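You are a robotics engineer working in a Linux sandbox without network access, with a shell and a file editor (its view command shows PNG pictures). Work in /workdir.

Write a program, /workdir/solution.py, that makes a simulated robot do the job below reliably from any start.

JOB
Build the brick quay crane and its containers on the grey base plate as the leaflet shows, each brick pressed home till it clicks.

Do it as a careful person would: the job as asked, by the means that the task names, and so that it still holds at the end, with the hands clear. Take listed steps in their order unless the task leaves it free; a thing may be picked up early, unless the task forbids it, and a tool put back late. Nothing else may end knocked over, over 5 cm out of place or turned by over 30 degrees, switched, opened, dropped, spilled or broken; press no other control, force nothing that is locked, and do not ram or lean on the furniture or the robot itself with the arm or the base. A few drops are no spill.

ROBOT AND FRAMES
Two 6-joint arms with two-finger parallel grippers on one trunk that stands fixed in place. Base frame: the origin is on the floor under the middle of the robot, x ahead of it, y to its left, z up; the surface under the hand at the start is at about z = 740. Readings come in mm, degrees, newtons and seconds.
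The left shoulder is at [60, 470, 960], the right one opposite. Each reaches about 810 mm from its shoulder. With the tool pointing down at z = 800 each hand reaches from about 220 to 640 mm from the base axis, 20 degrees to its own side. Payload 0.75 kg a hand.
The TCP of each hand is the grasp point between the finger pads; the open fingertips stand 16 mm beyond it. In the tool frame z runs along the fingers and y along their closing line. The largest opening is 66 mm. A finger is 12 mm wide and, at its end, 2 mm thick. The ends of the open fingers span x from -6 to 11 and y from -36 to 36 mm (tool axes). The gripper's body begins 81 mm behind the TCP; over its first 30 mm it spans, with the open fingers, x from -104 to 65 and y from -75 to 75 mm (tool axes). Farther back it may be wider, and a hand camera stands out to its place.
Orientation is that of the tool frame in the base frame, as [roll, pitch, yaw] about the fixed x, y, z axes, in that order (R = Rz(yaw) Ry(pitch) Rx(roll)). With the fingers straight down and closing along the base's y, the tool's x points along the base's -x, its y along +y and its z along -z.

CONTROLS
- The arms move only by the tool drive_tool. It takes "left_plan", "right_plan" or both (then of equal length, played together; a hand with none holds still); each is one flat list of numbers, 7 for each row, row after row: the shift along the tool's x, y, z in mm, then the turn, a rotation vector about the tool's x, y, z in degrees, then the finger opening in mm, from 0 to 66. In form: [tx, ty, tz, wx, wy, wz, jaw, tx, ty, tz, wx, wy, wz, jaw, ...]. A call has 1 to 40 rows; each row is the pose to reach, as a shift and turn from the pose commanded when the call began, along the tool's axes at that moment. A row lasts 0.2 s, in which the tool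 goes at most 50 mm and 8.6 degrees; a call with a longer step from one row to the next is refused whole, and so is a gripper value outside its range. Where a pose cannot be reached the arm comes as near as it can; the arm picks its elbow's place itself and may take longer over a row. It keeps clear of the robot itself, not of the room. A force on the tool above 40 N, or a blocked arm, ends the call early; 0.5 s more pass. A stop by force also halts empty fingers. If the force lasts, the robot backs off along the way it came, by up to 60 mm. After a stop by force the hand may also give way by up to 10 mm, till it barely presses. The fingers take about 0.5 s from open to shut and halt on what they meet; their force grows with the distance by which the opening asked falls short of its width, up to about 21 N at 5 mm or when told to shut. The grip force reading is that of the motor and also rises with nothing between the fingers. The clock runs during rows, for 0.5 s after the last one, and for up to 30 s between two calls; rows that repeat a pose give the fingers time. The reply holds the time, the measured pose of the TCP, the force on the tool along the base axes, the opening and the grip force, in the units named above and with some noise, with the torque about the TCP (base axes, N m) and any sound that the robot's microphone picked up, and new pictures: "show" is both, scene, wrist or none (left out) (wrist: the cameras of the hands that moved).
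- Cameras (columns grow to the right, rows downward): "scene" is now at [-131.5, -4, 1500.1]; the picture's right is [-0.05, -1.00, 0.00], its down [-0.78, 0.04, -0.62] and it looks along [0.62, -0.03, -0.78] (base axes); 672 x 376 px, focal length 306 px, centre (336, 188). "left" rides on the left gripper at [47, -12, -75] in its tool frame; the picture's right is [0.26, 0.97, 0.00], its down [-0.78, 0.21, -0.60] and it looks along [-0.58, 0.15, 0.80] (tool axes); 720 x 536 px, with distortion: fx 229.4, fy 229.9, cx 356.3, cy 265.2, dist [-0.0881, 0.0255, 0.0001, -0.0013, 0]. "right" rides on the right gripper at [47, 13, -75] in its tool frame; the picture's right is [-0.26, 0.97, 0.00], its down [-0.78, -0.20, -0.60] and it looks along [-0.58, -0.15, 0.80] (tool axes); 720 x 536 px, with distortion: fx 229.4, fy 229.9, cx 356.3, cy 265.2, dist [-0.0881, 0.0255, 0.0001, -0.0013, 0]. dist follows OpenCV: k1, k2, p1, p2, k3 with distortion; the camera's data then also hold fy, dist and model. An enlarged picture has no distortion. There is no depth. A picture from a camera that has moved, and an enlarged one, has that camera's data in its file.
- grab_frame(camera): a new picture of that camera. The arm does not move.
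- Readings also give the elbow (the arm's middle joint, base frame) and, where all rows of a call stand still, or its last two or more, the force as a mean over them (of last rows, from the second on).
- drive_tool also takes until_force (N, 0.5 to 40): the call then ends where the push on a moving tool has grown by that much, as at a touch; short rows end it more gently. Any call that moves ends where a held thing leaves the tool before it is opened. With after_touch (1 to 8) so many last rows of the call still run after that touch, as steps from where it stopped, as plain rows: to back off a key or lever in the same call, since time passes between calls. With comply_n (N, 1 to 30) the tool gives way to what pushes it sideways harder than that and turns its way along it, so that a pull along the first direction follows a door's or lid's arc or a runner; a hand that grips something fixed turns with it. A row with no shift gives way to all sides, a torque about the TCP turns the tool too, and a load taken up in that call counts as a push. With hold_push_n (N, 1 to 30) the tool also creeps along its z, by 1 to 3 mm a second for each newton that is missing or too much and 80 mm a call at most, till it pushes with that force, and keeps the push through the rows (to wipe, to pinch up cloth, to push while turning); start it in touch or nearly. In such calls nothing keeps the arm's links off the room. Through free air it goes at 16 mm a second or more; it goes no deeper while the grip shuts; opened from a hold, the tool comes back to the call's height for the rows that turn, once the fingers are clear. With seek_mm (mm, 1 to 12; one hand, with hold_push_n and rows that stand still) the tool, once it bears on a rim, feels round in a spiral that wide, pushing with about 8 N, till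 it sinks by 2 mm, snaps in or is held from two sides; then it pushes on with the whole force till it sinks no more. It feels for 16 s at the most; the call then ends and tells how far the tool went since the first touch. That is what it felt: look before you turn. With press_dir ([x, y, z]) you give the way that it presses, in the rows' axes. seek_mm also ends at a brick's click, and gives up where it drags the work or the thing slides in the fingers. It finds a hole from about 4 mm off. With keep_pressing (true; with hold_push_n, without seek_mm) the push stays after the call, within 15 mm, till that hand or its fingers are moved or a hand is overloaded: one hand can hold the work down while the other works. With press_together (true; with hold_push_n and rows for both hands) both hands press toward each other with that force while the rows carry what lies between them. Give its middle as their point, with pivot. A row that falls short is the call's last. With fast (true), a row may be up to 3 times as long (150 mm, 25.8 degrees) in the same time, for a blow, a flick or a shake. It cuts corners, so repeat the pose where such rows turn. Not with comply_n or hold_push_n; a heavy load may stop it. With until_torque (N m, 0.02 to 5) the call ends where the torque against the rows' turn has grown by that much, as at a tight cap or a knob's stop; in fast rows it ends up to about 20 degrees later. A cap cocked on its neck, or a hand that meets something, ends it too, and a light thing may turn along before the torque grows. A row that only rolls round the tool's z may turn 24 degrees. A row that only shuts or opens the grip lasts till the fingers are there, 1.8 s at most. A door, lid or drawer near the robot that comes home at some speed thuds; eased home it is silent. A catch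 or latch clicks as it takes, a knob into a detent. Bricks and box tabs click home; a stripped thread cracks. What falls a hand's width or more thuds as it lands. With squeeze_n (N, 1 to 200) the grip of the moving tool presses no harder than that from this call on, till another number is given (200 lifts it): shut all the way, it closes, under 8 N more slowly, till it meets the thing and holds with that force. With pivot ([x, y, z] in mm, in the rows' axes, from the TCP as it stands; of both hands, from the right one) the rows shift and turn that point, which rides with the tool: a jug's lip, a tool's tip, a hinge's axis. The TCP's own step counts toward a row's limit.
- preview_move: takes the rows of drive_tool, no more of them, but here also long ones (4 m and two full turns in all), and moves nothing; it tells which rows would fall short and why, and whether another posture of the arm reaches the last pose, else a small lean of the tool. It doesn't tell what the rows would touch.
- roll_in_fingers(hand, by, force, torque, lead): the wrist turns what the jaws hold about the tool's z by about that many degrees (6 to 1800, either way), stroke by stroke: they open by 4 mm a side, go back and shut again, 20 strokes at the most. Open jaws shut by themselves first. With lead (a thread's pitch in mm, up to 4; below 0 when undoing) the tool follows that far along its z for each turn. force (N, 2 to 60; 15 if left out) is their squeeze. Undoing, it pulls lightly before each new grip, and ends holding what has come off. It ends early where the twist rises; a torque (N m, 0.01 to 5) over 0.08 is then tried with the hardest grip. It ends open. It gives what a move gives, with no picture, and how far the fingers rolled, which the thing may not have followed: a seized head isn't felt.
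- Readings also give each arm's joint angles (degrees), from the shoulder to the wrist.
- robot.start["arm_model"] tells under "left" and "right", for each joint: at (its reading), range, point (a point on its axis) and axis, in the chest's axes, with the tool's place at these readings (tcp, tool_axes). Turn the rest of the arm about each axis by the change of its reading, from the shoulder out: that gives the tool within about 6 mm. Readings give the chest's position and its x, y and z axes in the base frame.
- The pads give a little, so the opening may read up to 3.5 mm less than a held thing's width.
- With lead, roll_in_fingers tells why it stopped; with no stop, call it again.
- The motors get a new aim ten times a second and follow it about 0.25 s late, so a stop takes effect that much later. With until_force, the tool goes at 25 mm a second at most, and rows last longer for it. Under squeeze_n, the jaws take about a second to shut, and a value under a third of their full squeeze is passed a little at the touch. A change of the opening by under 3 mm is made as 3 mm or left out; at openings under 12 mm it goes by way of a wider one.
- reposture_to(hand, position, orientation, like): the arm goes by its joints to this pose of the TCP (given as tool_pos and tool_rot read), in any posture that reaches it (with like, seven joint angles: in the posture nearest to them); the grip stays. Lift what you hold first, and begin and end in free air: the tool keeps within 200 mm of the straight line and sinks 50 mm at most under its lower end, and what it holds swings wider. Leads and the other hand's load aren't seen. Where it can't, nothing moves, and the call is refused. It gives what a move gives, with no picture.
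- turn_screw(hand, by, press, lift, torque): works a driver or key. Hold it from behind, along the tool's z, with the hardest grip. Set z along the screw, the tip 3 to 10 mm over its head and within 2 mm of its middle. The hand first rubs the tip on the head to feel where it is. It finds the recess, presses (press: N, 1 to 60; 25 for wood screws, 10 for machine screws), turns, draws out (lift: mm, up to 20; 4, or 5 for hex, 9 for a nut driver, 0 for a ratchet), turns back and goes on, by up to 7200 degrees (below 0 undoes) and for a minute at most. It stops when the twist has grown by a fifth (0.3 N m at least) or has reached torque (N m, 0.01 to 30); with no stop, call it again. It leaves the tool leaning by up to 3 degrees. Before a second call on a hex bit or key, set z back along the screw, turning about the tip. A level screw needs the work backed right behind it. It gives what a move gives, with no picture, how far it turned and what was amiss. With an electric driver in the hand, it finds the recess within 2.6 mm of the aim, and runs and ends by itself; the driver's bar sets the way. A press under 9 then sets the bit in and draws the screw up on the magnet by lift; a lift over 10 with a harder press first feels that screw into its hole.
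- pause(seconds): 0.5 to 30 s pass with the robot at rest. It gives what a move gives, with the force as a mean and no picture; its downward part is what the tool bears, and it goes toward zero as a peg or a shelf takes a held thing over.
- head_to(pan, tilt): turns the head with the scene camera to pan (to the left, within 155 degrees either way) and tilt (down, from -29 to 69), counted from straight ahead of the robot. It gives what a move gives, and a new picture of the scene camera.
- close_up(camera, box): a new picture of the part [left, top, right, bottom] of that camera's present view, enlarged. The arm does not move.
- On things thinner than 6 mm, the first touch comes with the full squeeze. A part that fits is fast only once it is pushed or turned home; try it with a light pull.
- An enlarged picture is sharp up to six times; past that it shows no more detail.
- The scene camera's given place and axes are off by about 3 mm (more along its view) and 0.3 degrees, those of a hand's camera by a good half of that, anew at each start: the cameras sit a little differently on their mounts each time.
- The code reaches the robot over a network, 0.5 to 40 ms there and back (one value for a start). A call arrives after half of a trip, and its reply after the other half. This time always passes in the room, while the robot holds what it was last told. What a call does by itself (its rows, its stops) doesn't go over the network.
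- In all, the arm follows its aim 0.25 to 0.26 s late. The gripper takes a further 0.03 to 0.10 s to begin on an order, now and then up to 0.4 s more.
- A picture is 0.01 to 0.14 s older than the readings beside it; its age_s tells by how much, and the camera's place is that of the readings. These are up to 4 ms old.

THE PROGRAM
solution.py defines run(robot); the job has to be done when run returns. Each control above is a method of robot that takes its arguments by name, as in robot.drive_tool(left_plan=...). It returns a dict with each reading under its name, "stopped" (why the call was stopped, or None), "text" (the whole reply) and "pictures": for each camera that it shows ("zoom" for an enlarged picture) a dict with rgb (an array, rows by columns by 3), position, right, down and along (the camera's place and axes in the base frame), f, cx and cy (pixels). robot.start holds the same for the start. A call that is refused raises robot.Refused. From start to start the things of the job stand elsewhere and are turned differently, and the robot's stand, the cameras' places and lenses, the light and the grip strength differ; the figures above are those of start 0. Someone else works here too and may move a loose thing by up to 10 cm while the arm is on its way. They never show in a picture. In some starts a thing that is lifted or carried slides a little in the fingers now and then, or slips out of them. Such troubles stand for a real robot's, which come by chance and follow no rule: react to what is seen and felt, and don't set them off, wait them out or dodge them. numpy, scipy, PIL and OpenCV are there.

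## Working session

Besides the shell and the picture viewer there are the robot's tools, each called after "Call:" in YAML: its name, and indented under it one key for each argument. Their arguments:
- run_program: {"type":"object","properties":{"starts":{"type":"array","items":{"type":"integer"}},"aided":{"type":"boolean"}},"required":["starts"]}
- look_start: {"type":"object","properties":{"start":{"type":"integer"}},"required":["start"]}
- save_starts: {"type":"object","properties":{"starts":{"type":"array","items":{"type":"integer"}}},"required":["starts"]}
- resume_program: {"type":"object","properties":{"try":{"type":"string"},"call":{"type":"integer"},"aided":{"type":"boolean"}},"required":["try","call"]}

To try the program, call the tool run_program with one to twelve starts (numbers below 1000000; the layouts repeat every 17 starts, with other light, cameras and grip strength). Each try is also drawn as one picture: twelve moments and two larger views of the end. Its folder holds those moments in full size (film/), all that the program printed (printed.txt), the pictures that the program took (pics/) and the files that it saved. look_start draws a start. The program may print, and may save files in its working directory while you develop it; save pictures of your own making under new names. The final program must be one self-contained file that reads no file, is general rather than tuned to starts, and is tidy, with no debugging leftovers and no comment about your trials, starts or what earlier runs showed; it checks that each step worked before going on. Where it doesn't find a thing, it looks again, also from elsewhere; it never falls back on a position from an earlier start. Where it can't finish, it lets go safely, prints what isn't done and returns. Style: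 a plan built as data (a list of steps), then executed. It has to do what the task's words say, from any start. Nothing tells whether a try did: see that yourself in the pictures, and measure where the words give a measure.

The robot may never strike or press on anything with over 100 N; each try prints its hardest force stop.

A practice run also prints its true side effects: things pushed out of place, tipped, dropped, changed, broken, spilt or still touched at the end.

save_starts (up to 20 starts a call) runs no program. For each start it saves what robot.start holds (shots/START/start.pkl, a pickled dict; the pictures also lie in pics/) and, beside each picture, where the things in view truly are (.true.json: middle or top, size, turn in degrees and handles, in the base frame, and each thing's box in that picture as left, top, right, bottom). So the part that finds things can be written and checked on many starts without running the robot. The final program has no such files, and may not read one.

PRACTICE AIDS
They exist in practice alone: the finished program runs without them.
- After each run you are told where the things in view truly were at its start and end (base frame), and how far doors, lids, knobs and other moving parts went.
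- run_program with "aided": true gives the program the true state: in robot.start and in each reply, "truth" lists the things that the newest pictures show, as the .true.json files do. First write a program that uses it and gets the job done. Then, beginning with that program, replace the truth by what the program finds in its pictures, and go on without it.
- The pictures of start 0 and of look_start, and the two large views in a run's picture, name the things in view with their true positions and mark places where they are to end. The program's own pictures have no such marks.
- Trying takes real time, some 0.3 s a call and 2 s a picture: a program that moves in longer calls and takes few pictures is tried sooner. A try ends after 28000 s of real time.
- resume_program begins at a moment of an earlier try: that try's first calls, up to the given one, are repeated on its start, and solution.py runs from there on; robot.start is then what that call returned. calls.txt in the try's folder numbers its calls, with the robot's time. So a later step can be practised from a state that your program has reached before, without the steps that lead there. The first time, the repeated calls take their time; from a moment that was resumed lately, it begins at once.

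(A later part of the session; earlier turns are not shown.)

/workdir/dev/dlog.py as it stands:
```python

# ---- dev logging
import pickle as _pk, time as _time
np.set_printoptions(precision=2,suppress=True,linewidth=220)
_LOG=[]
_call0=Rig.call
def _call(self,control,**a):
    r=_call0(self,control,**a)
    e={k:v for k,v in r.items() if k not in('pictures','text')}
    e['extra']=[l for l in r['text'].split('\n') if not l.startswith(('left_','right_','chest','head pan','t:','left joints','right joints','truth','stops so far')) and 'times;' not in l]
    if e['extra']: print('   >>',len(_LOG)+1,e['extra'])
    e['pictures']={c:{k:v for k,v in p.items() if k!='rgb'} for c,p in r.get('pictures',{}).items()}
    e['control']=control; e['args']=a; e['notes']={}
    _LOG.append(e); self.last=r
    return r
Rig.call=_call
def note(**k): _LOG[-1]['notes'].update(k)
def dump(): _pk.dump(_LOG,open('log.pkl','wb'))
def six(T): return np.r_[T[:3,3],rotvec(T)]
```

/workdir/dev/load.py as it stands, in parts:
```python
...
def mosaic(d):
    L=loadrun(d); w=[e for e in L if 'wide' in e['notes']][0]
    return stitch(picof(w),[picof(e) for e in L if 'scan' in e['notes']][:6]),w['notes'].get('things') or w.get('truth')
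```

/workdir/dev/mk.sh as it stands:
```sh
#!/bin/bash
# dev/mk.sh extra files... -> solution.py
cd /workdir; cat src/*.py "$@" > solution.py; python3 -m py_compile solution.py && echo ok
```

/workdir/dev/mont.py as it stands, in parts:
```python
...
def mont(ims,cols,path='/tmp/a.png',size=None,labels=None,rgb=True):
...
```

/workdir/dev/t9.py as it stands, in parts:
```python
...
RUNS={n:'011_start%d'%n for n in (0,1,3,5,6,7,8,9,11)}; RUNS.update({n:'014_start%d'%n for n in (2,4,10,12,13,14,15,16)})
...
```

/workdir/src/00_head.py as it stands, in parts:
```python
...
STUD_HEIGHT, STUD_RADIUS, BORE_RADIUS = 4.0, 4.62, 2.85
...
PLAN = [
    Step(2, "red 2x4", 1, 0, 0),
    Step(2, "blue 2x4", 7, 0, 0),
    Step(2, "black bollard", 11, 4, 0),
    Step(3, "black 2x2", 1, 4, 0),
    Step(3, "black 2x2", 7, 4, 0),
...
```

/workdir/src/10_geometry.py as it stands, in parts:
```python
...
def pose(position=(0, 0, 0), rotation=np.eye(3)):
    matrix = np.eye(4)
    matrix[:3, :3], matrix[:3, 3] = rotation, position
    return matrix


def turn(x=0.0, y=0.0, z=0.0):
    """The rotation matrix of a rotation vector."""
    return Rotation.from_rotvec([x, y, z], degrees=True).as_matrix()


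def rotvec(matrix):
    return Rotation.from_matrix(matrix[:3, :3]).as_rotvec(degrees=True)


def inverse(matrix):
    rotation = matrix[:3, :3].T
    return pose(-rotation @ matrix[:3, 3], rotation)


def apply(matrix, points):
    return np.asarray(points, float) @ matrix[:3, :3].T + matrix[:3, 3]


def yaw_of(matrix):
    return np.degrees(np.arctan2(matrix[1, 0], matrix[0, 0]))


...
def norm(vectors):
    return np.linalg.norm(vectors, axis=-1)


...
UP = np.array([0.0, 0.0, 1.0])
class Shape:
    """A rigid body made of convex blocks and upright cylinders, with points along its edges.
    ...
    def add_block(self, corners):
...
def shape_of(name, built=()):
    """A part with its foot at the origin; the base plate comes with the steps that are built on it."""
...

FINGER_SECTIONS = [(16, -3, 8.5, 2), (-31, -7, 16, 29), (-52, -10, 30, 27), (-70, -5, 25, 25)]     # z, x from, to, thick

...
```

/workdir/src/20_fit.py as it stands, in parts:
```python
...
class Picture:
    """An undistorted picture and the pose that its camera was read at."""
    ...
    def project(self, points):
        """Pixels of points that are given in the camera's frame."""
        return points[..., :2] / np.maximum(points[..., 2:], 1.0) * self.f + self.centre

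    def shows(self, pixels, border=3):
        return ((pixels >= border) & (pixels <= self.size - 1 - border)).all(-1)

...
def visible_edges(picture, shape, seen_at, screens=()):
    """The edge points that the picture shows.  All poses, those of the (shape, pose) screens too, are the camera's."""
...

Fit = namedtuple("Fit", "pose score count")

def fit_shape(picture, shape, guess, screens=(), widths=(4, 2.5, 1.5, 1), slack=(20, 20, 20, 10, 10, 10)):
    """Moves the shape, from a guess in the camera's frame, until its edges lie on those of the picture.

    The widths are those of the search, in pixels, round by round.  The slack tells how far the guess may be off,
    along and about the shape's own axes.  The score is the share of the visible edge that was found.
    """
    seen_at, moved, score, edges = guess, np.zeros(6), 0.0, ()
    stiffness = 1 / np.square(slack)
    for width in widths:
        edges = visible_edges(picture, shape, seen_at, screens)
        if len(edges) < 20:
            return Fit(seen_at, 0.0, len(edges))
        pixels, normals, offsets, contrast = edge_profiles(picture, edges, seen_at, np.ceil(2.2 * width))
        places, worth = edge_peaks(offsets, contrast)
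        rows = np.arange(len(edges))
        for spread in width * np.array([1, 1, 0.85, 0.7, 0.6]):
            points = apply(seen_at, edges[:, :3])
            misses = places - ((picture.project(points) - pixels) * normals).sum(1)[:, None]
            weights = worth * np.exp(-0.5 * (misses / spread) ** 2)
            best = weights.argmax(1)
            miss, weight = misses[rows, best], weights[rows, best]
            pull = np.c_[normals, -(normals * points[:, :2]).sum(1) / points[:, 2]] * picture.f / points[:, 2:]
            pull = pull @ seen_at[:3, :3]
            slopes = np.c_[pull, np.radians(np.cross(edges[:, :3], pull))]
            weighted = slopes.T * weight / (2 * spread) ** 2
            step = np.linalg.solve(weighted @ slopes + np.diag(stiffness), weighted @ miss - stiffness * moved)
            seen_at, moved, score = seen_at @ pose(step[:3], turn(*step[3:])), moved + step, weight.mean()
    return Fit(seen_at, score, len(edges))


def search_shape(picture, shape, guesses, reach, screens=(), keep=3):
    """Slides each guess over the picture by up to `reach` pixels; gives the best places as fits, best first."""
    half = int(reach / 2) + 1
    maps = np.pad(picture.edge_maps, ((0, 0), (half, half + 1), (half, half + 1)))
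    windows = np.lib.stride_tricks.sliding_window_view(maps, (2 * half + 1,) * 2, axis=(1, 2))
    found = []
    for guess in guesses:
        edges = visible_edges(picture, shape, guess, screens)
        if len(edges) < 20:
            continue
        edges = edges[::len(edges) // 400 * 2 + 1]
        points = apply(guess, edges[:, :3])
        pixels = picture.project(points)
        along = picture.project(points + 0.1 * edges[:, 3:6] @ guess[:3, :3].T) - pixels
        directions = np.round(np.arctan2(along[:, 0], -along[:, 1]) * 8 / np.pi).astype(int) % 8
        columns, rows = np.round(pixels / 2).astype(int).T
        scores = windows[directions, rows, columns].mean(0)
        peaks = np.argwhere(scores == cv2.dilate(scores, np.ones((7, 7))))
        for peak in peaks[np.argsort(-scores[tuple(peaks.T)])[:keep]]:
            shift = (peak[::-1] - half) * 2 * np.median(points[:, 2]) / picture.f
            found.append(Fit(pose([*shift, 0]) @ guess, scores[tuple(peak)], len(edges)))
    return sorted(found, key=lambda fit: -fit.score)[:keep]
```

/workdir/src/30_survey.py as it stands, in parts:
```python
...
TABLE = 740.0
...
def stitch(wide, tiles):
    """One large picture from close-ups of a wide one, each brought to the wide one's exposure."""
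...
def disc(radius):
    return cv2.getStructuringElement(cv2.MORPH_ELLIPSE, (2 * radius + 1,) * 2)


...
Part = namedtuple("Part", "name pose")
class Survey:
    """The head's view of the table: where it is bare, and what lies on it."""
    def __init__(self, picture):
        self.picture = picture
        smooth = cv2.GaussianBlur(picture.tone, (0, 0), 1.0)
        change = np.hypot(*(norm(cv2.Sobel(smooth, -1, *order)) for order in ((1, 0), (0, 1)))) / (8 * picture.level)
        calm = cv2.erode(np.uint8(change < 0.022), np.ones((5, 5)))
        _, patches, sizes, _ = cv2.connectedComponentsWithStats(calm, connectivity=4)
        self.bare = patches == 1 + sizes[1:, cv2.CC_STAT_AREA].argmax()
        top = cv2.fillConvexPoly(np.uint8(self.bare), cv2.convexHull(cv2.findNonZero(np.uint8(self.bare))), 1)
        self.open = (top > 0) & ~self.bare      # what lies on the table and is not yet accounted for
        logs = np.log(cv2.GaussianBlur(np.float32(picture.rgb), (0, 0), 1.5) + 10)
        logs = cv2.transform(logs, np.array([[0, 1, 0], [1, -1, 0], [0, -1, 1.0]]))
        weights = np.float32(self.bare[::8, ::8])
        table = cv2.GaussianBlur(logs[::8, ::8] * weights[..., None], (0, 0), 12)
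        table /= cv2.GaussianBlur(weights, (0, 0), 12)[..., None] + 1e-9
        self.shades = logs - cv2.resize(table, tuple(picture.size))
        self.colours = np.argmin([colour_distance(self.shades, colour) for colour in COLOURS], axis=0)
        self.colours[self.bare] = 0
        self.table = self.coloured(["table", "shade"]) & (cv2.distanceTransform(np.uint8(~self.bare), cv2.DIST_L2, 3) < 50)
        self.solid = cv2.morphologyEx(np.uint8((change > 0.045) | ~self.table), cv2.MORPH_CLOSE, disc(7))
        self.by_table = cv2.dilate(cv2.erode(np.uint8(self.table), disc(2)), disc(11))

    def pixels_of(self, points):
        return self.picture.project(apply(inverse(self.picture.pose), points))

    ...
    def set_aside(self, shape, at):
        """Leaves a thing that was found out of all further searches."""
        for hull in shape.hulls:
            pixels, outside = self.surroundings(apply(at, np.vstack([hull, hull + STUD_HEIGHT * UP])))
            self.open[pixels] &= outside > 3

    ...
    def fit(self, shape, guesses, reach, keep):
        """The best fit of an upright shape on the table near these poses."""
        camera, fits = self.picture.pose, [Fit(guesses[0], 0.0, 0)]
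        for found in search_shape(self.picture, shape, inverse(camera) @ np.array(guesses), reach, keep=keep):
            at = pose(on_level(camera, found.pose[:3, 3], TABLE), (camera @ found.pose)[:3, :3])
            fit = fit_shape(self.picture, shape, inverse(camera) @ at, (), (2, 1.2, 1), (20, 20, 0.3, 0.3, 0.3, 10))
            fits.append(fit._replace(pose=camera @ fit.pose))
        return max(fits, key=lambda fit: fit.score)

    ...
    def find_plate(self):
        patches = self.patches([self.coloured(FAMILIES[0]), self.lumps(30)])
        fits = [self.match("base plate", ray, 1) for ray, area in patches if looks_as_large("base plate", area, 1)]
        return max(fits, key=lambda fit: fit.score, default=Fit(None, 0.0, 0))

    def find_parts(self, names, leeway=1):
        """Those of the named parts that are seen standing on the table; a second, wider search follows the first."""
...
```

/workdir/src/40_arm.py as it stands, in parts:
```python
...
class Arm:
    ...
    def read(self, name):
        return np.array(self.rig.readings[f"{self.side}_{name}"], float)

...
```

```bash
cd /workdir && cat dev/t7.py; python3 - <<'E'
s=open('/workdir/src/10_geometry.py').read()
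s=s.replace('''def yaw_of(matrix):''','''def raised(matrix, height):
    return pose([0, 0, height]) @ matrix


def offset_of(matrix):
    """A pose as six numbers: its shift and its rotation vector."""
    return np.r_[matrix[:3, 3], rotvec(matrix)]


def offset(x=0.0, y=0.0, z=0.0, rx=0.0, ry=0.0, rz=0.0):
    return pose([x, y, z], turn(rx, ry, rz))


def yaw_of(matrix):''')
open('/workdir/src/10_geometry.py','w').write(s)
s=open('/workdir/src/20_fit.py').read()
s=s.replace('Fit = namedtuple("Fit", "pose score count")','Fit = namedtuple("Fit", "pose score count doubt", defaults=[None])')
s=s.replace('''            step = np.linalg.solve(weighted @ slopes + np.diag(stiffness), weighted @ miss - stiffness * moved)
''','''            doubt = np.linalg.inv(weighted @ slopes + np.diag(stiffness))
            step = doubt @ (weighted @ miss - stiffness * moved)
''').replace("    return Fit(seen_at, score, len(edges))","    return Fit(seen_at, score, len(edges), doubt)")
i=s.index("def search_shape")
s=s[:i]+'''def edge_template(picture, shape, guess, screens):
    """A few hundred of the visible edge points, in the camera's frame, and the edge map that each belongs to."""
    edges = visible_edges(picture, shape, guess, screens)
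    edges = edges[::len(edges) // 400 * 2 + 1]
    points = apply(guess, edges[:, :3])
    along = picture.project(points + 0.1 * edges[:, 3:6] @ guess[:3, :3].T) - picture.project(points)
    return points, np.round(np.arctan2(along[:, 0], -along[:, 1]) * 8 / np.pi).astype(int) % 8


def best_peaks(scores, keep):
    peaks = np.argwhere(scores == cv2.dilate(scores, np.ones((7, 7))))
    return peaks[np.argsort(-scores[tuple(peaks.T)])[:keep]]


def search_far(picture, shape, guesses, reach, keep):
    """Slides each guess over the picture by up to `reach` pixels; gives the best places as fits."""
    half = int(reach / 2) + 1
    maps = np.pad(picture.edge_maps, ((0, 0), (half, half + 1), (half, half + 1)))
    windows = np.lib.stride_tricks.sliding_window_view(maps, (2 * half + 1,) * 2, axis=(1, 2))
    found = []
    for guess in guesses:
        points, directions = edge_template(picture, shape, guess, ())
        if len(points) >= 20:
            columns, rows = np.round(picture.project(points) / 2).astype(int).T
            scores = windows[directions, rows, columns].mean(0)
            for peak in best_peaks(scores, keep):
                shift = (peak[::-1] - half) * 2 * np.median(points[:, 2]) / picture.f
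                found.append(Fit(pose([*shift, 0]) @ guess, scores[tuple(peak)], len(points)))
    return sorted(found, key=lambda fit: -fit.score)[:keep]


def search_near(picture, shape, guesses, reach, screens, keep, axes=(0, 1)):
    """Slides each guess along two of its own axes by up to `reach` mm, in true perspective."""
    step = max(2.5 * guesses[0][2, 3] / picture.f, reach / 25)
    steps = np.arange(-(reach // step), reach // step + 1) * step
    shifts = np.float32(np.stack(np.meshgrid(steps, steps), -1) @ np.eye(3)[list(axes)])
    maps, found = np.pad(picture.edge_maps, ((0, 0), (1, 1), (1, 1)), constant_values=0.25), []
    for guess in guesses:
        points, directions = edge_template(picture, shape, guess, screens)
        if len(points) >= 20:
            pixels = picture.project(np.float32(points) + np.float32(shifts @ guess[:3, :3].T)[:, :, None])
            cells = np.clip(np.int32(pixels / 2 + 1.5), 0, np.array(maps.shape[:0:-1]) - 1)
            scores = maps[directions, cells[..., 1], cells[..., 0]].mean(-1)
            for peak in map(tuple, best_peaks(scores, keep)):
                found.append(Fit(guess @ pose(shifts[peak]), scores[peak], len(points)))
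    return sorted(found, key=lambda fit: -fit.score)[:keep]


'''
open('/workdir/src/20_fit.py','w').write(s)
s=open('/workdir/src/30_survey.py').read()
s=s.replace("search_shape(self.picture, shape, inverse(camera) @ np.array(guesses), reach, keep=keep)","search_far(self.picture, shape, inverse(camera) @ np.array(guesses), reach, keep)")
open('/workdir/src/30_survey.py','w').write(s)
E
cat >> src/30_survey.py <<'E'
E
python3 - <<'E'
s=open('/workdir/src/30_survey.py').read().rstrip('\n')
s+='''

    def ground(self):
        """A map of all else that stands on the table.  One view tells no heights, so things count as steep hills."""
        x, y = np.mgrid[:MAP_SIZE[0], :MAP_SIZE[1]] * CELL + MAP_CORNER[:, None, None]
        pixels = np.float32(self.pixels_of(np.dstack([x, y, np.full_like(x, TABLE)])))
        free = cv2.morphologyEx(np.uint8(self.top & (self.table | ~self.open)), cv2.MORPH_CLOSE, disc(4))
        _, patches = cv2.connectedComponents(cv2.morphologyEx(free, cv2.MORPH_OPEN, disc(6)))
        free = patches == np.median(patches[self.bare])
        before = ~np.maximum.accumulate(free[::-1], axis=0)[::-1] & free.any(0)
        kinds = cv2.remap(np.uint8(free + 2 * before), pixels, None, cv2.INTER_NEAREST)
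        taken = (kinds == 0) & (x > x[kinds == 1].min())
        inward = CELL * cv2.distanceTransform(np.uint8(taken), cv2.DIST_L2, 5)
        rims = cv2.dilate(np.float32(inward > 25), disc(int(35 / CELL)))
        heights = np.maximum(np.minimum(2.1 * inward + 25 * taken, np.where(self.picture.shows(pixels), 280, 200)), 65 * rims)
        return Ground(np.float32(heights), kinds == 1)


CELL, MAP_CORNER, MAP_SIZE = 2.0, np.array([100.0, -850.0]), (450, 850)


class Ground:
    """Heights over the table, cell by cell, and the cells where the table is known to be."""

    def __init__(self, heights, table):
        self.heights, self.table = heights, table

    @staticmethod
    def cells(points):
        cells = np.clip(np.int32((points[..., :2] - MAP_CORNER) / CELL + 0.5), 0, np.array(MAP_SIZE) - 1)
        return cells[..., 0], cells[..., 1]

    def with_parts(self, parts):
        heights = self.heights.copy()
        for part in sorted(parts, key=lambda part: part.pose[2, 3]):
            corners = apply(part.pose, shape_of(part.name).hulls[0])
            outline = cv2.convexHull(np.int32(np.c_[self.cells(corners)[::-1]]))
            cv2.fillConvexPoly(heights, outline, corners[:, 2].max() + STUD_HEIGHT - TABLE)
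        return Ground(heights, self.table)

    def depth(self, points):
        """How deep the deepest point of each set lies under the ground; less than 0 where all are clear."""
        return (TABLE + self.heights[self.cells(points)] - points[..., 2]).max(-1)

    @cached_property
    def room(self):
        """The distance from each cell to the nearest that is not bare table."""
        return CELL * cv2.distanceTransform(np.uint8(self.table & (self.heights == 0)), cv2.DIST_L2, 5)


'''
s=s.replace('''        top = cv2.fillConvexPoly(np.uint8(self.bare), cv2.convexHull(cv2.findNonZero(np.uint8(self.bare))), 1)
        self.open = (top > 0) & ~self.bare      #''','''        self.top = cv2.fillConvexPoly(np.uint8(self.bare), cv2.convexHull(cv2.findNonZero(np.uint8(self.bare))), 1) > 0
        self.open = self.top & ~self.bare       #''')
open('/workdir/src/30_survey.py','w').write(s)
E
cat > dev/t11.py <<'E'
exec(open('/workdir/dev/t9.py').read().split("def one")[0])
ims=[]
for n in range(17):
    p,T=mosaic(RUNS[n]); s=Survey(p); parts=[Part(*a) for a in pickle.load(open('/tmp/parts%d.pkl'%n,'rb'))]
    for a in parts: s.set_aside(shape_of(a.name),a.pose)
    g=s.ground(); pickle.dump((g.heights,g.table,[tuple(a) for a in parts]),open('/workdir/dev/ground%d.pkl'%n,'wb')); g=g.with_parts(parts)
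    im=cv2.applyColorMap(np.uint8(np.sqrt(np.clip(g.heights,0,280)/280)*255),cv2.COLORMAP_JET); im[g.heights==0]=0; im[g.table&(g.heights==0)]=200
    ims.append(im[::-1,::-1])
mont(ims,4,size=(460,244),rgb=False,labels=range(17))
E
python3 dev/t11.py
```

```text
__name__='x'
exec(open('/workdir/dev/t6.py').read())
from scipy.optimize import minimize
D=[d for d in D if d[4]>50]
def tips(gap,v):
    sh=Shape()
    for side in (-1,1):
        sh.add_block([(x,side*(gap/2+y),z) for z,*xs,th in ((16,*v[:3]),(-14,*v[3:])) for x in xs for y in (0,th)])
    sh.edges=sh.edges[sh.edges[:,2]>-13]
    return sh
v=np.array([-3,8.5,1.5,-5.5,13.3,19.2])
G=[fit_shape(p,tips(g,v),M,widths=(8,5,3,1.5),slack=(2,2,2,.2,.2,.2)).pose for s,side,p,M,g in D]
def ev(v,show=False):
    F=[fit_shape(p,tips(g,v),M,widths=(7,4,2,1.2),slack=(2,2,2,.2,.2,.2)) for s,side,p,M,g in D]
    X=np.array([six(inverse(d[3])@f.pose) for d,f in zip(D,F)])
    if show:
        for d,f,x in zip(D,F,X): print(d[0],d[1],d[4],round(f.score,3),x)
    return -np.mean([f.score for f in F])+0.02*np.sum(X[:,:3].mean(0)**2)
for it in range(4):
    for j in range(6):
        st=(0.5 if j>2 else 0.25)/(1+it//2); c=[v+np.eye(6)[j]*st*k for k in (-2,-1,0,1,2)]; c=[x for x in c if x[2]>0.3]; r=[ev(x) for x in c]; v=c[np.argmin(r)]
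    print(v,min(r))
ev(v,True)
ims=[]
for s,side,p,M,g in D[:2]+D[6:]:
    f=fit_shape(p,tips(g,v),M,widths=(7,4,2,1.2),slack=(2,2,2,.2,.2,.2)); ims.append(draw(p,[(tips(g,v),f.pose)],3,gain=2)[800:1400,450:1750])
mont(ims,1,size=(1040,400))
```

View /tmp/a.png

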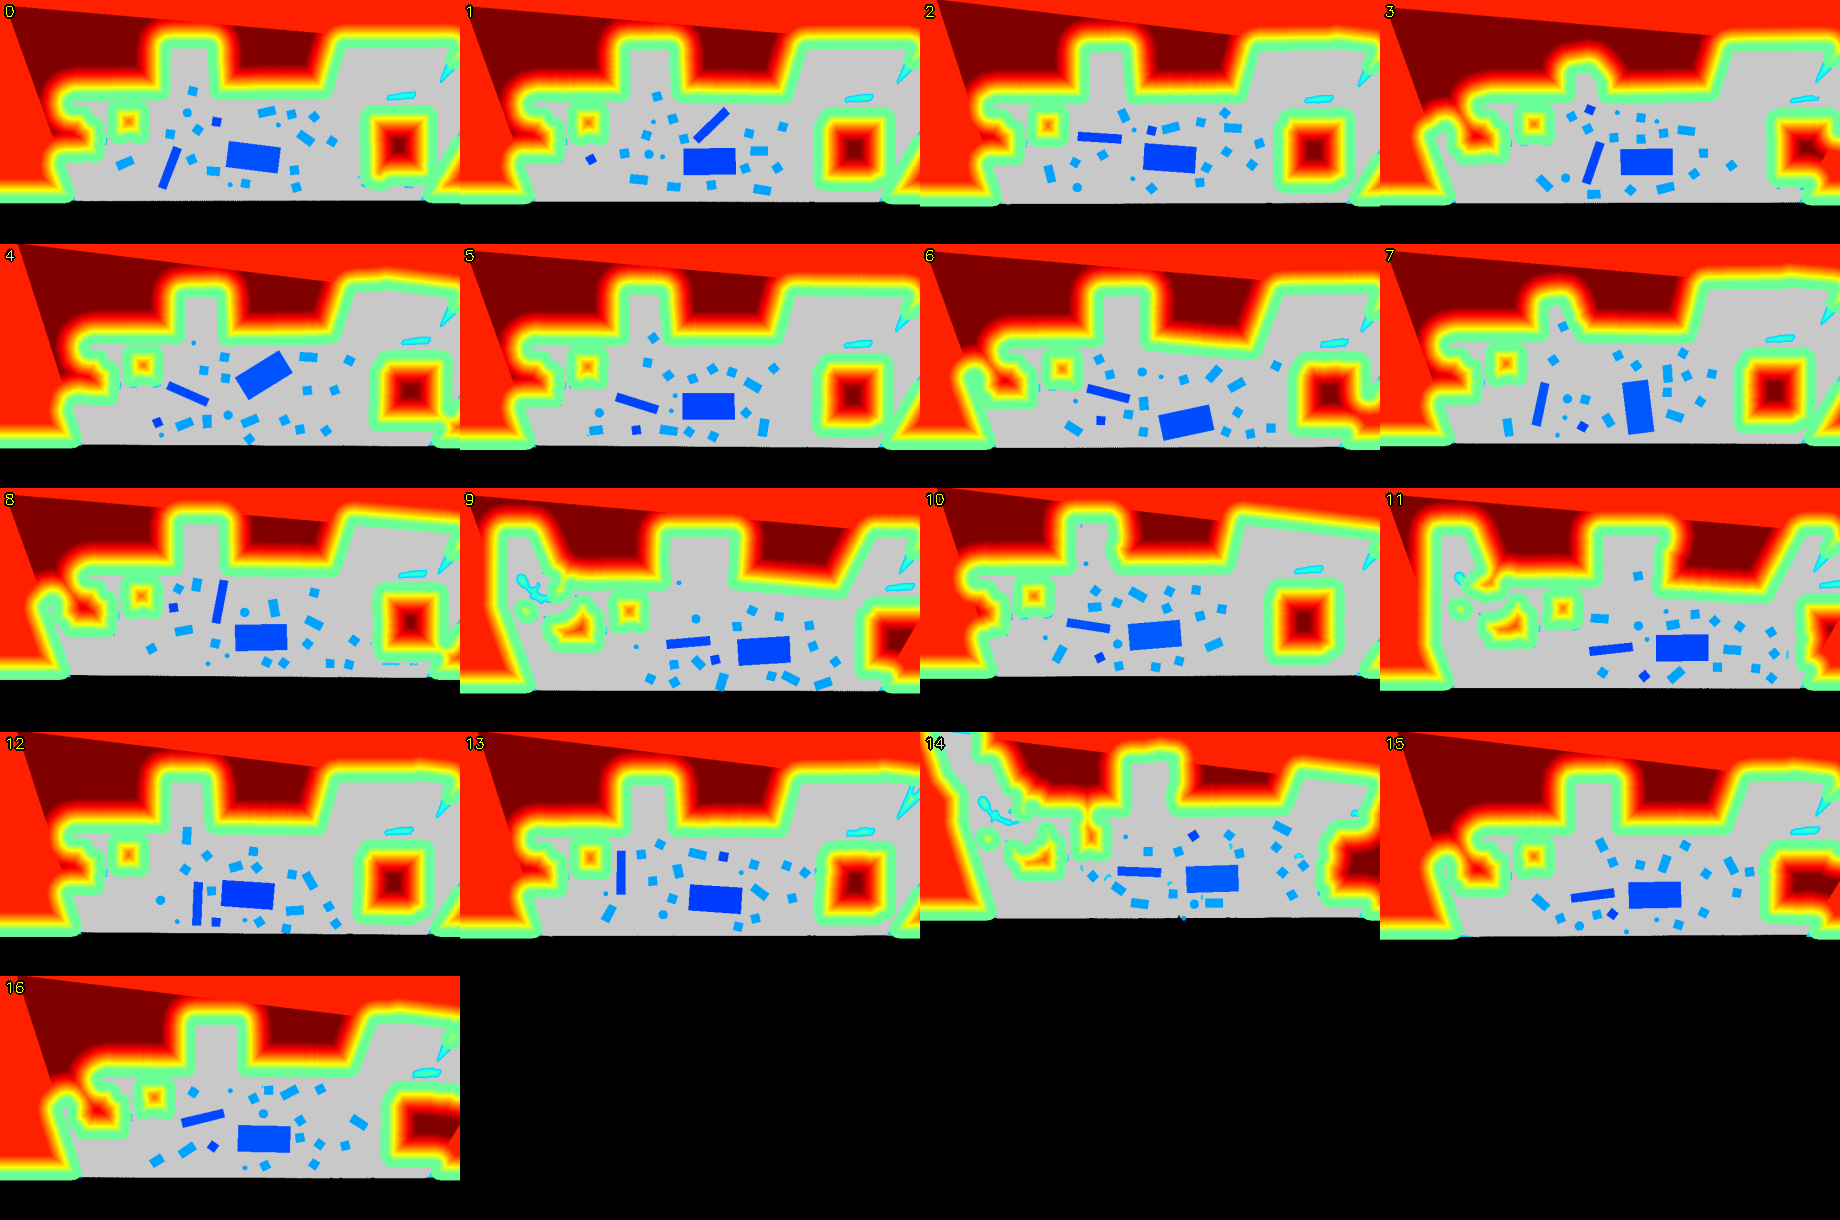

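```bash
cd /workdir && python3 - <<'E'
s=open('/workdir/src/30_survey.py').read()
i=s.index("        before = ~np.maximum"); j=s.index("CELL, MAP_CORNER, MAP_SIZE =")
s=s[:i]+'''        before = ~np.maximum.accumulate(free[::-1], axis=0)[::-1] & free.any(0)      # below the table's front edge
        tall = ~np.maximum.accumulate(free, axis=0)                                   # no table shows behind it
        free, before, tall = (cv2.remap(np.uint8(mask), pixels, None, cv2.INTER_NEAREST) for mask in (free, before, tall))
        taken = np.uint8((free + before == 0) & (x > x[free > 0].min()))
        inward = CELL * cv2.distanceTransform(taken, cv2.DIST_L2, 5)
        rims = 65 * cv2.dilate(np.float32(inward > 25), disc(int(35 / CELL)))
        ramps = 2.1 * CELL * np.cumsum(cv2.dilate(tall, np.ones((1, 21))), axis=0)
        heights = np.max([np.minimum(2.5 * inward, 200), rims, np.minimum(ramps, 280)], axis=0)
        return Ground(np.float32(heights), free > 0)


'''+s[j:]
s=s.replace("np.minimum(2.5 * inward, 200)","np.minimum(2.1 * inward, 200)")
open('/workdir/src/30_survey.py','w').write(s)
s=open('/workdir/src/10_geometry.py').read()
i=s.index("FINGER_SECTIONS =")
s=s[:i]+'''# Cuts through a finger, in the tool frame: z, least x, greatest x, thickness.
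FINGER_CUTS = ((16, -1.9, 8.25, 1.5), (-14, -4.25, 12.8, 19.45), (-31, -7, 16, 29), (-52, -10, 30, 27), (-70, -5, 25, 25))
PAD_X, TIP_Z = 3.1, 16.0


@lru_cache(maxsize=None)
def finger_shape(gap, cuts=FINGER_CUTS):
    """The two fingers in the tool frame."""
    shape = Shape()
    for side, pair in product((-1, 1), zip(cuts, cuts[1:])):
        shape.add_block([(x, side * (gap / 2 + y), z) for z, *xs, thick in pair for x in xs for y in (0, thick)])
    shape.edges = shape.edges[shape.edges[:, 2] > cuts[-1][0] + 1]
    return shape


@lru_cache(maxsize=None)
def hand_points(gap, margin):
    """Points on the fingers and the gripper's body, grown sideways by the margin."""
    points = []
    for z in (16, 11, 5, -2, -14, -31, -52):
        low, high, thick = (np.interp(z, *np.array(FINGER_CUTS)[::-1, [0, k]].T) for k in (1, 2, 3))
        points += [(x, side * (gap / 2 + y), z) for x in (low - margin, PAD_X, high + margin)
                   for side in (-1, 1) for y in (0, thick + margin)]
    points += [(x, y, z) for x in (-104, -60, -20, 25, 65) for y in (-75, 0, 75) for z in (-81, -130)]
    return np.array(points + [(x, y, -64) for x in (35, 75) for y in (-35, 35)], float)


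'''
open('/workdir/src/10_geometry.py','w').write(s)
E
python3 dev/t11.py &
cat > src/40_arm.py <<'E'
# ---------------------------------------------------------------------------------------------- the arms

class Trouble(Exception):
    """A step went otherwise than planned."""


class Stopped(Trouble):
    """The robot ended a move by itself."""


class Rig:
    """The robot, its newest readings and the number of clicks that it has heard."""

    def __init__(self, robot):
        self.robot, self.readings, self.clicks = robot, robot.start, 0

    def call(self, control, **arguments):
        try:
            reply = getattr(self.robot, control)(**arguments)
        except self.robot.Refused as refusal:
            raise Trouble(f"{control} was refused: {refusal}") from refusal
        if "right_tool_pos" in reply:
            self.readings = reply
        self.clicks += str(reply.get("heard")).count("click")
        return reply

    def close_up(self, camera, box):
        return Picture(self.call("close_up", camera=camera, box=[int(round(v)) for v in box])["pictures"]["zoom"])


DOWN = np.diag([-1.0, 1.0, -1.0, 1.0])          # the tool with its fingers down
UPPER_ARM_OFFSET = 11.2                         # the upper arm leans this much more than its joint reads
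ROW_TURN = 7.5
STIFFNESS = np.array([4.9, 4.9, 4.9, 0.5, 0.5, 0.5])        # N m for each degree that a joint trails its command


class Arm:
    """One arm.  Its joints are swing, shoulder, elbow, forearm roll, wrist pitch and wrist roll."""

    def __init__(self, rig, side):
        self.rig, self.side = rig, side
        start = rig.robot.start
        model = start["arm_model"][side]
        points = np.array(list(model["point"]) + [model["tcp"]]) + start["chest position"]
        self.shoulder = points[1]
        self.lengths = norm(np.diff(points[1::2], axis=0))
        self.ranges = np.delete(np.array(model["range"], float), 2, axis=0)
        self.ranges[1:3] += [[UPPER_ARM_OFFSET], [-UPPER_ARM_OFFSET]]
        self.ranges[[2, 4], 0] = 10             # keeps the elbow and the wrist from being straight
        self.errors = np.zeros(9)               # what the joints' readings and the shoulder's place are off by
        self.trail = np.zeros(6)                # how much more than foreseen the joints trail after a descent
        self.aim, self.jaw, self.anchored = self.read_pose(), self.gap, False

    def read(self, name):
        return np.array(self.rig.readings[f"{self.side}_{name}"], float)

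    def read_pose(self):
        return pose(self.read("tool_pos"), Rotation.from_euler("xyz", self.read("tool_rot"), degrees=True).as_matrix())

    @property
    def gap(self):
        return float(np.clip(self.read("finger_gap"), 0, 66))

    @property
    def joints(self):
        return self.solve(self.read_pose())

    @property
    def pose(self):
        return self.true_tool(self.joints, self.errors)

    def solve(self, tools):
        """The joints that give these poses to an arm without errors."""
        upper, fore, hand = self.lengths
        x, y, z = np.moveaxis(tools[..., :3, 3] - hand * tools[..., :3, 2] - self.shoulder, -1, 0)
        elbow = np.arccos(np.clip((x * x + y * y + z * z - upper ** 2 - fore ** 2) / (2 * upper * fore), -1, 1))
        lean = np.arctan2(np.hypot(x, y), z) - np.arctan2(fore * np.sin(elbow), upper + fore * np.cos(elbow))
        swing = np.arctan2(y, x)
        forearm = Rotation.from_euler("ZY", np.stack([swing, lean + elbow], -1).reshape(-1, 2)).inv().as_matrix()
        wrist = np.moveaxis(forearm.reshape(tools[..., :3, :3].shape) @ tools[..., :3, :3], (-2, -1), (0, 1))
        return np.degrees(np.stack([swing, lean, elbow, np.arctan2(wrist[1, 2], wrist[0, 2]),
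                                    np.arccos(np.clip(wrist[2, 2], -1, 1)), np.arctan2(wrist[2, 1], -wrist[2, 0])], -1))

    def tool(self, joints):
        upper = Rotation.from_euler("ZY", joints[:2], degrees=True).as_matrix()
        fore = upper @ turn(y=joints[2])
        hand = fore @ Rotation.from_euler("ZYZ", joints[3:], degrees=True).as_matrix()
        return pose(self.shoulder + self.lengths @ [upper[:, 2], fore[:, 2], hand[:, 2]], hand)

    def true_tool(self, joints, errors):
        return pose(errors[6:]) @ self.tool(joints + errors[:6])

    def joints_for(self, tools):
        return self.solve(pose(-self.errors[6:]) @ tools) - self.errors[:6]

    def spare(self, tools):
        """How many degrees these poses leave to the joint that is nearest its limit."""
        return (np.ptp(self.ranges, axis=1) / 2 - np.abs(self.joints_for(tools) - self.ranges.mean(1))).min(-1)

    def jacobian(self, joints, point):
        """How a point that rides on the tool moves, in mm for each degree of each joint."""
        here = apply(self.tool(joints), point)
        return np.array([apply(self.tool(joints + step), point) - here for step in 0.01 * np.eye(6)]).T / 0.01

    def sag(self, joints):
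        reach = norm((self.tool(joints)[:3, 3] - self.shoulder)[:2])
        return np.array([0, 0.16 + 0.0021 * reach, 0.3, 0, 0, 0])

    @property
    def command(self):
        return self.solve(self.aim)

    def play(self, commands):
        """Plays joint commands, one in each row."""
        for first in range(0, len(commands), 20):
            aims = np.array([self.tool(command) for command in commands[first:first + 20]])
            rows = [np.r_[offset_of(shift), self.jaw] for shift in inverse(self.aim) @ aims]
            reply = self.rig.call("drive_tool", **{f"{self.side}_plan": np.ravel(rows).tolist()})
            self.aim = aims[-1]
            if reply["stopped"]:
                self.aim, self.anchored = self.read_pose(), False
                raise Stopped(f"the {self.side} arm stopped: {reply['stopped']}")

    def anchor(self):
        """Rows count from the robot's own last command, which is not known at the start and after a stop."""
        aim = self.tool(self.joints - self.sag(self.joints))
        self.rig.call("reposture_to", hand=self.side, position=aim[:3, 3].tolist(), like=self.read("joint angles").tolist(),
                      orientation=Rotation.from_matrix(aim[:3, :3]).as_euler("xyz", degrees=True).tolist())
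        self.aim, self.anchored = aim, True

    def steps_through(self, commands, pace):
        """Rows from the present command through these ones, at most `pace` mm apart."""
        rows = [self.command]
        for command in commands:
            step = offset_of(inverse(self.tool(rows[-1])) @ self.tool(command))
            count = int(max(norm(step[:3]) / pace, norm(step[3:]) / ROW_TURN, np.abs(command - rows[-1]).max() / 12)) + 1
            rows += list(np.linspace(rows[-1], command, count + 1)[1:])
        return rows[1:]

    def move(self, *tools, pace=40.0):
        """Takes the tool through these poses, to within a few mm."""
        if self.spare(np.array(tools)).min() < 0:
            raise Trouble(f"the {self.side} arm cannot reach that far")
        rows = self.steps_through([joints - self.sag(joints) for joints in self.joints_for(np.array(tools))], pace)
        self.play(rows + rows[-1:])
        if norm(self.pose[:3, 3] - tools[-1][:3, 3]) > 25:
            self.anchored = False
            raise Trouble(f"the {self.side} arm fell short")

    def descend(self, goal, height=20.0, lands=False):
        """Comes straight down to the goal, slowly and with each joint turning one way, so that friction repeats."""
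        if self.spare(goal) < 0:
            raise Trouble(f"the {self.side} arm cannot reach that far")
        joints = self.joints_for(goal)
        rates = self.jacobian(joints, (PAD_X, 0, TIP_Z))
        ways = [np.r_[np.linalg.solve(rates[:, :3], height * UP - rates[:, 3:] @ wrist), wrist] for wrist in ((2, 2, 2), (2, -2, 2))]
        way = max(ways, key=lambda way: way[2])
        sag = self.sag(joints)
        foreseen = sag + np.clip(way, -1, 1) * (0.17, 0.7 * sag[1], 0.45, 0.15, 0.2, 0.15)
        command = joints - foreseen - self.trail
        shares = np.r_[1, np.arange(height, 3, -2.5), 2, 1, 0.3, 0] / height
        self.play(self.steps_through([command + way], 15) + [command + share * way for share in shares[1:]])
        miss = self.joints - joints
        if lands:
            miss -= way * (rates @ miss)[2] / height
        self.trail += miss * (0.45 if norm(rates @ miss) < 1.5 else 0.85)

    def press(self, force, point):
        """Pushes straight down, from where the tool rests, with a point that rides on it."""
        joints = self.joints
        torques = -force * np.degrees(self.jacobian(joints, point)[2]) / 1000
        command = joints - self.sag(joints) * 0.3 + torques / STIFFNESS
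        rows = list(np.linspace(self.command, command, 6)[1:])
        self.play(rows + rows[-1:])

    def set_jaw(self, opening):
        self.jaw = float(opening)
        self.play([self.command] * 2)


E
cat > src/50_hand.py <<'E'
# ---------------------------------------------------------------------------------------------- the hands' cameras

HAND_VIEW = (120, 0, 600, 357)
ERROR_SPREAD = np.array([1, 0.4, 0.5, 2, 1.2, 2, 7, 7, 3])


class Hand(Arm):
    """An arm with its camera.  Whatever it sees standing on the table teaches it its own errors."""

    def __init__(self, rig, side):
        super().__init__(rig, side)
        self.lens = Picture(rig.robot.start["pictures"][side])
        self.given_mount = self.mount = inverse(self.read_pose()) @ self.lens.pose
        self.doubt = np.diag(ERROR_SPREAD ** 2)

    def camera(self, picture, errors=None):
        joints = self.solve(picture.pose @ inverse(self.given_mount))
        return self.true_tool(joints, self.errors if errors is None else errors) @ self.mount

    def look(self, box=HAND_VIEW):
        return self.rig.close_up(self.side, box)

    def fingers(self):
        return finger_shape(round(self.gap)), inverse(self.mount)

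    def find_mount(self, pictures):
        """Measures where the camera sits from the open fingertips."""
        tips, shifts = finger_shape(self.gap, FINGER_CUTS[:2]), []
        for picture in pictures:
            fits = [fit_shape(picture, tips, inverse(self.given_mount) @ offset(x, y), (), (7, 4, 2, 1.2), (3, 3, 2, 0.1, 0.1, 0.1))
                    for x, y in product((-2.5, 0, 2.5), repeat=2)]
            shifts.append(inverse(max(fits, key=lambda fit: fit.score).pose)[:3, 3])
        self.mount = pose(np.median(shifts, axis=0), self.given_mount[:3, :3])

    def sensitivity(self, picture, expected):
        """How the arm's errors shift and turn a thing that is seen, along the thing's own axes."""
        seen_at = inverse(self.camera(picture)) @ expected
        return np.array([offset_of(inverse(expected) @ self.camera(picture, self.errors + step) @ seen_at)
                         for step in 0.01 * np.eye(9)]).T / 0.01

    def learn(self, picture, fit, expected):
        """A Kalman step.  A thing that has been moved still tells the table's height and tilt."""
        self.doubt += np.diag((0.015 * ERROR_SPREAD) ** 2)
        slopes = self.sensitivity(picture, expected)
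        miss = offset_of(inverse(expected) @ self.camera(picture) @ fit.pose)
        for shift, spin in ((2, 0.7), (50, 20)):
            spread = slopes @ self.doubt @ slopes.T + 4 * fit.doubt + np.diag(np.square([shift, shift, 0.5, 0.25, 0.25, spin]))
            if miss @ np.linalg.solve(spread, miss) < 20:
                gain = self.doubt @ slopes.T @ np.linalg.inv(spread)
                self.errors, self.doubt = self.errors - gain @ miss, self.doubt - gain @ slopes @ self.doubt
                return True
        return False

    def locate(self, picture, shape, expected, reach, screens=()):
        """Fits a thing that stands on the table within `reach` of where it is expected; the pose is the room's."""
        screens = [self.fingers(), *screens]
        slopes = self.sensitivity(picture, expected)
        unsure = np.sqrt(np.diag(slopes @ self.doubt @ slopes.T))
        size = np.ptp(shape.hulls[0][:, 0])
        guess = inverse(self.camera(picture)) @ expected
        guesses = [guess @ offset(z=z, rz=yaw) for z in either_way(2 * unsure[2], 250 / size)
                   for yaw in either_way(2 * unsure[5] + reach / 4, 160 / size)]
        slack = (20, 20, 1 + 2 * unsure[2], *(1 + 2 * unsure[3:5]), 10)
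        fits = [fit_shape(picture, shape, found.pose, screens, slack=slack)
                for found in search_near(picture, shape, guesses, reach + 2.5 * unsure[:2].max(), screens, keep=4)]
        best = max(fits, key=lambda fit: (fit.score - 0.3) * fit.count, default=Fit(guess, 0.0, 0))
        if best.score < FOUND or not self.learn(picture, best, expected):
            return Fit(expected, 0.0, 0)
        seen = self.camera(picture) @ best.pose
        level = inverse(self.camera(picture)) @ offset(*seen[:2, 3], expected[2, 3], rz=yaw_of(seen))
        best = fit_shape(picture, shape, level, screens, (2.5, 1.5, 1), (20, 20, 0.4, 0.25, 0.25, 10))
        return best._replace(pose=self.camera(picture) @ best.pose)


FOUND = 0.42                                    # the least score of a fit that counts


def either_way(limit, step):
    count = int(limit / step + 0.5)
    return np.arange(-count, count + 1) * step


E
sed -i 's/shares = np.r_\[1, np.arange(height, 3, -2.5)/shares = np.r_[np.arange(height, 3, -2.5)/; s/for share in shares\[1:\]/for share in shares/' src/40_arm.py
cat > dev/e11.py <<'E'
def run(robot):
    rig=Rig(robot); arms={s:Hand(rig,s) for s in ('left','right')}
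    try:
        def line(a,G):
            A=a.pose; q0,q1=a.joints,a.joints_for(G); a.move(*[pose(A[:3,3]+s*(G[:3,3]-A[:3,3]),a.true_tool(q0+s*(q1-q0),a.errors)[:3,:3]) for s in np.linspace(0,1,5)[1:]])
        for s,a in arms.items():
            a.anchor(); line(a,offset(330,a.shoulder[1],1090)@DOWN)
        r=rig.call('head_to',pan=-6,tilt=52); wide=Picture(r['pictures']['scene']); note(wide=1,things=r.get('truth'))
        tile=wide.size*wide.f/1300; tiles=[]
        for i,j in product((-1,0,1),(-.5,.5)):
            c=wide.centre+0.97*tile*(i,j); tiles.append(rig.close_up('scene',[*(c-tile/2),*(c+tile/2)])); note(scan=1)
        t0=_time.time(); S=Survey(stitch(wide,tiles)); P=S.find_plate().pose; S.set_aside(shape_of('base plate'),P); parts=S.find_parts([s.kind for s in PLAN])+[Part('base plate',P)]
        g=S.ground().with_parts(parts); print('survey',len(parts),_time.time()-t0)
        parts=[Part(p.name,offset(*p.pose[:2,3],740,rz=yaw_of(p.pose))) for p in parts]
        a=arms['right']; pics=[]
        near=sorted(parts,key=lambda p:norm(p.pose[:2,3]-a.shoulder[:2]))
        for p,yaw in zip(near[0:8:2],(-40,50,140,0)):
            line(a,offset(*p.pose[:2,3],850,rz=yaw)@DOWN); pics.append(a.look())
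        a.find_mount(pics); print('mount',(a.mount-a.given_mount)[:3,3])
        for pic in pics:
            for p in sorted(parts,key=lambda p:norm((a.camera(pic)-p.pose)[:3,3])):
                if pic.shows(pic.project(apply(inverse(a.camera(pic))@p.pose,[0,0,10])),40):
                    t0=_time.time(); f=a.locate(pic,shape_of(p.name),p.pose,6); print('%-14s %.2f %d'%(p.name,f.score,f.count),offset_of(inverse(p.pose)@f.pose),a.errors,'%.1fs'%(_time.time()-t0))
        print('sd',np.sqrt(np.diag(a.doubt)))
        X=np.dstack(np.mgrid[:MAP_SIZE[0],:MAP_SIZE[1]])*CELL+MAP_CORNER; R=norm(X-a.shoulder[:2]); a.set_jaw(0)
        for reach,lean,side in ((380,0,0),(540,0,0),(600,25,0),(480,0,20)):
            xy=X[np.unravel_index(np.argmax(g.room*(abs(R-reach)<25)*(X[...,0]<520)*(X[...,1]>-330)),R.shape)]; az=np.degrees(np.arctan2(*(xy-a.shoulder[:2])[::-1]))
            G=offset(*xy,740,rz=az)@offset(ry=-lean,rx=side)@offset(rz=90 if side else 0)@DOWN@offset(-PAD_X,0,-TIP_Z)
            line(a,raised(a.pose,850-a.pose[2,3])); line(a,raised(G,90)); a.move(raised(G,35))
            for k in range(3): a.descend(raised(G,8)); print('free',turn(z=-az)@(a.pose-raised(G,8))[:3,3],'trail',a.trail)
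            a.descend(raised(G,-3),lands=True); q0=a.joints; c0=a.command
            def show(tag):
                Ra=turn(z=-az); note(press=(reach,lean,side),cmd=a.command,q=a.joints,tag=tag)
                print(tag,'tip',Ra@(a.pose-G)[:3,3],'lag',a.joints-a.command,'F',Ra@a.read('wrist_force'),Ra@a.read('wrist_torque'))
            show('touch'); J=np.degrees(a.jacobian(q0,(PAD_X,0,TIP_Z))[2])/1000
            try:
                for F in (5,10,15,20,25,30,15,0):
                    c=c0-F*J/np.array([4.9,4.9,4.9,2,2,2]); rows=list(np.linspace(a.command,c,4)[1:]); a.play(rows+rows[-1:]*2); show('F%d'%F)
            except Trouble as e: print(e); show('stop')
            a.move(raised(G,60))
            if not a.anchored: a.anchor()
    finally: dump(); print('.'*2600)
E
wait; dev/mk.sh dev/dlog.py dev/e11.py
```

```text
ok
```

Call:
run_program:
  starts: [2,13]
  aided: true

```text
start 2: the program ran to its end; ended at 162 s after 81 calls; force stops 3, the hardest at 41 N; side effects: none; picture: runs/016_start2/film.png
truly, at the start (base frame, mm): grey base plate middle [418.0, -75.0, 745.0], turned 86.0 degrees; red two-by-four brick middle [531.0, -79.0, 752.0], turned 104.0 degrees; blue two-by-four brick middle [530.0, -309.0, 752.0], turned -93.0 degrees; black round brick middle [343.0, 62.0, 752.0], turned 38.0 degrees; black two-by-two brick middle [306.0, -8.0, 752.0], turned -138.0 degrees; black two-by-two brick middle [328.0, -186.0, 752.0], turned -174.0 degrees; green two-by-four brick middle [362.0, 368.0, 752.0], turned 14.0 degrees; white two-by-three brick middle [576.0, 95.0, 752.0], turned -155.0 degrees; yellow two-by-two brick middle [384.0, -211.0, 752.0], turned 151.0 degrees; yellow two-by-two brick middle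 [551.0, -190.0, 752.0], turned 169.0 degrees; yellow two-by-two brick middle [442.0, -285.0, 752.0], turned -33.0 degrees; yellow two-by-two brick middle [393.0, -378.0, 752.0], turned 51.0 degrees; yellow two-by-ten building plate middle [495.0, 184.0, 745.0], turned -94.0 degrees; blue two-by-two brick middle [585.0, -280.0, 752.0], turned 138.0 degrees; red two-by-two brick middle [403.0, 275.0, 752.0], turned -30.0 degrees; clear blue two-by-two brick middle [473.0, -407.0, 752.0], turned 106.0 degrees
truly, at the end (base frame, mm): grey base plate middle [418.0, -75.0, 745.0], turned 86.0 degrees; red two-by-four brick middle [531.0, -79.0, 752.0], turned 104.0 degrees; blue two-by-four brick middle [530.0, -309.0, 752.0], turned -93.0 degrees; black round brick middle [343.0, 62.0, 752.0], turned 38.0 degrees; black two-by-two brick middle [306.0, -8.0, 752.0], turned -138.0 degrees; black two-by-two brick middle [328.0, -186.0, 752.0], turned -174.0 degrees; green two-by-four brick middle [362.0, 368.0, 752.0], turned 14.0 degrees; white two-by-three brick middle [576.0, 95.0, 752.0], turned -155.0 degrees; yellow two-by-two brick middle [384.0, -211.0, 752.0], turned 151.0 degrees; yellow two-by-two brick middle [551.0, -190.0, 752.0], turned 169.0 degrees; yellow two-by-two brick middle [442.0, -285.0, 752.0], turned -33.0 degrees; yellow two-by-two brick middle [393.0, -378.0, 752.0], turned 51.0 degrees; yellow two-by-ten building plate middle [495.0, 184.0, 745.0], turned -94.0 degrees; blue two-by-two brick middle [585.0, -280.0, 752.0], turned 138.0 degrees; red two-by-two brick middle [403.0, 275.0, 752.0], turned -30.0 degrees; clear blue two-by-two brick middle [473.0, -407.0, 752.0], turned 106.0 degrees
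................................................................................................................................................................................................................................................................................................................................................................................................................................................................................................................................................................................................................................................................................................................................................................................................................................................................................................................................................................................................................................................................................................................................................................................................................................................................................................................................................................................................................................................................................................................................................................................................................................................................................................................................................................................................................................................................................................................................................................................................................................................................................................................................................................................................................................................................................................................................................................................................................................................................................................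...................................................................................................

start 13: the program ran to its end; ended at 168 s after 83 calls; force stops 2, the hardest at 45 N; side effects: none; picture: runs/016_start13/film.png
truly, at the start (base frame, mm): grey base plate middle [387.0, -90.0, 745.0], turned 86.0 degrees; red two-by-four brick middle [555.0, -24.0, 752.0], turned 75.0 degrees; blue two-by-four brick middle [413.0, -255.0, 752.0], turned -127.0 degrees; black round brick middle [486.0, -187.0, 752.0], turned 163.0 degrees; black two-by-two brick middle [388.0, 69.0, 752.0], turned -109.0 degrees; black two-by-two brick middle [316.0, -240.0, 752.0], turned -73.0 degrees; green two-by-four brick middle [334.0, 305.0, 752.0], turned -30.0 degrees; white two-by-three brick middle [491.0, 48.0, 752.0], turned 13.0 degrees; yellow two-by-two brick middle [591.0, 114.0, 752.0], turned -116.0 degrees; yellow two-by-two brick middle [515.0, -234.0, 752.0], turned -106.0 degrees; yellow two-by-two brick middle [285.0, -176.0, 752.0], turned 75.0 degrees; yellow two-by-two brick middle [391.0, -376.0, 752.0], turned -166.0 degrees; yellow two-by-ten building plate middle [485.0, 260.0, 745.0], turned 180.0 degrees; blue two-by-two brick middle [485.0, -423.0, 752.0], turned -133.0 degrees; red two-by-two brick middle [454.0, 142.0, 752.0], turned -87.0 degrees; clear blue two-by-two brick middle [512.0, -356.0, 752.0], turned 160.0 degrees
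truly, at the end (base frame, mm): grey base plate middle [387.0, -90.0, 745.0], turned 86.0 degrees; red two-by-four brick middle [555.0, -24.0, 752.0], turned 75.0 degrees; blue two-by-four brick middle [413.0, -255.0, 752.0], turned -127.0 degrees; black round brick middle [486.0, -187.0, 752.0], turned 163.0 degrees; black two-by-two brick middle [388.0, 69.0, 752.0], turned -109.0 degrees; black two-by-two brick middle [316.0, -240.0, 752.0], turned -73.0 degrees; green two-by-four brick middle [334.0, 305.0, 752.0], turned -30.0 degrees; white two-by-three brick middle [491.0, 48.0, 752.0], turned 13.0 degrees; yellow two-by-two brick middle [591.0, 114.0, 752.0], turned -116.0 degrees; yellow two-by-two brick middle [515.0, -234.0, 752.0], turned -106.0 degrees; yellow two-by-two brick middle [285.0, -176.0, 752.0], turned 75.0 degrees; yellow two-by-two brick middle [391.0, -376.0, 752.0], turned -166.0 degrees; yellow two-by-ten building plate middle [485.0, 260.0, 745.0], turned 180.0 degrees; blue two-by-two brick middle [485.0, -423.0, 752.0], turned -133.0 degrees; red two-by-two brick middle [454.0, 142.0, 752.0], turned -87.0 degrees; clear blue two-by-two brick middle [512.0, -356.0, 752.0], turned 160.0 degrees
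................................................................................................................................................................................................................................................................................................................................................................................................................................................................................................................................................................................................................................................................................................................................................................................................................................................................................................................................................................................................................................................................................................................................................................................................................................................................................................................................................................................................................................................................................................................................................................................................................................................................................................................................................................................................................................................................................................................................................................................................................................................................................................................................................................................................................................................................................................................................................................................................................................................................................................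...................................................................................................
```

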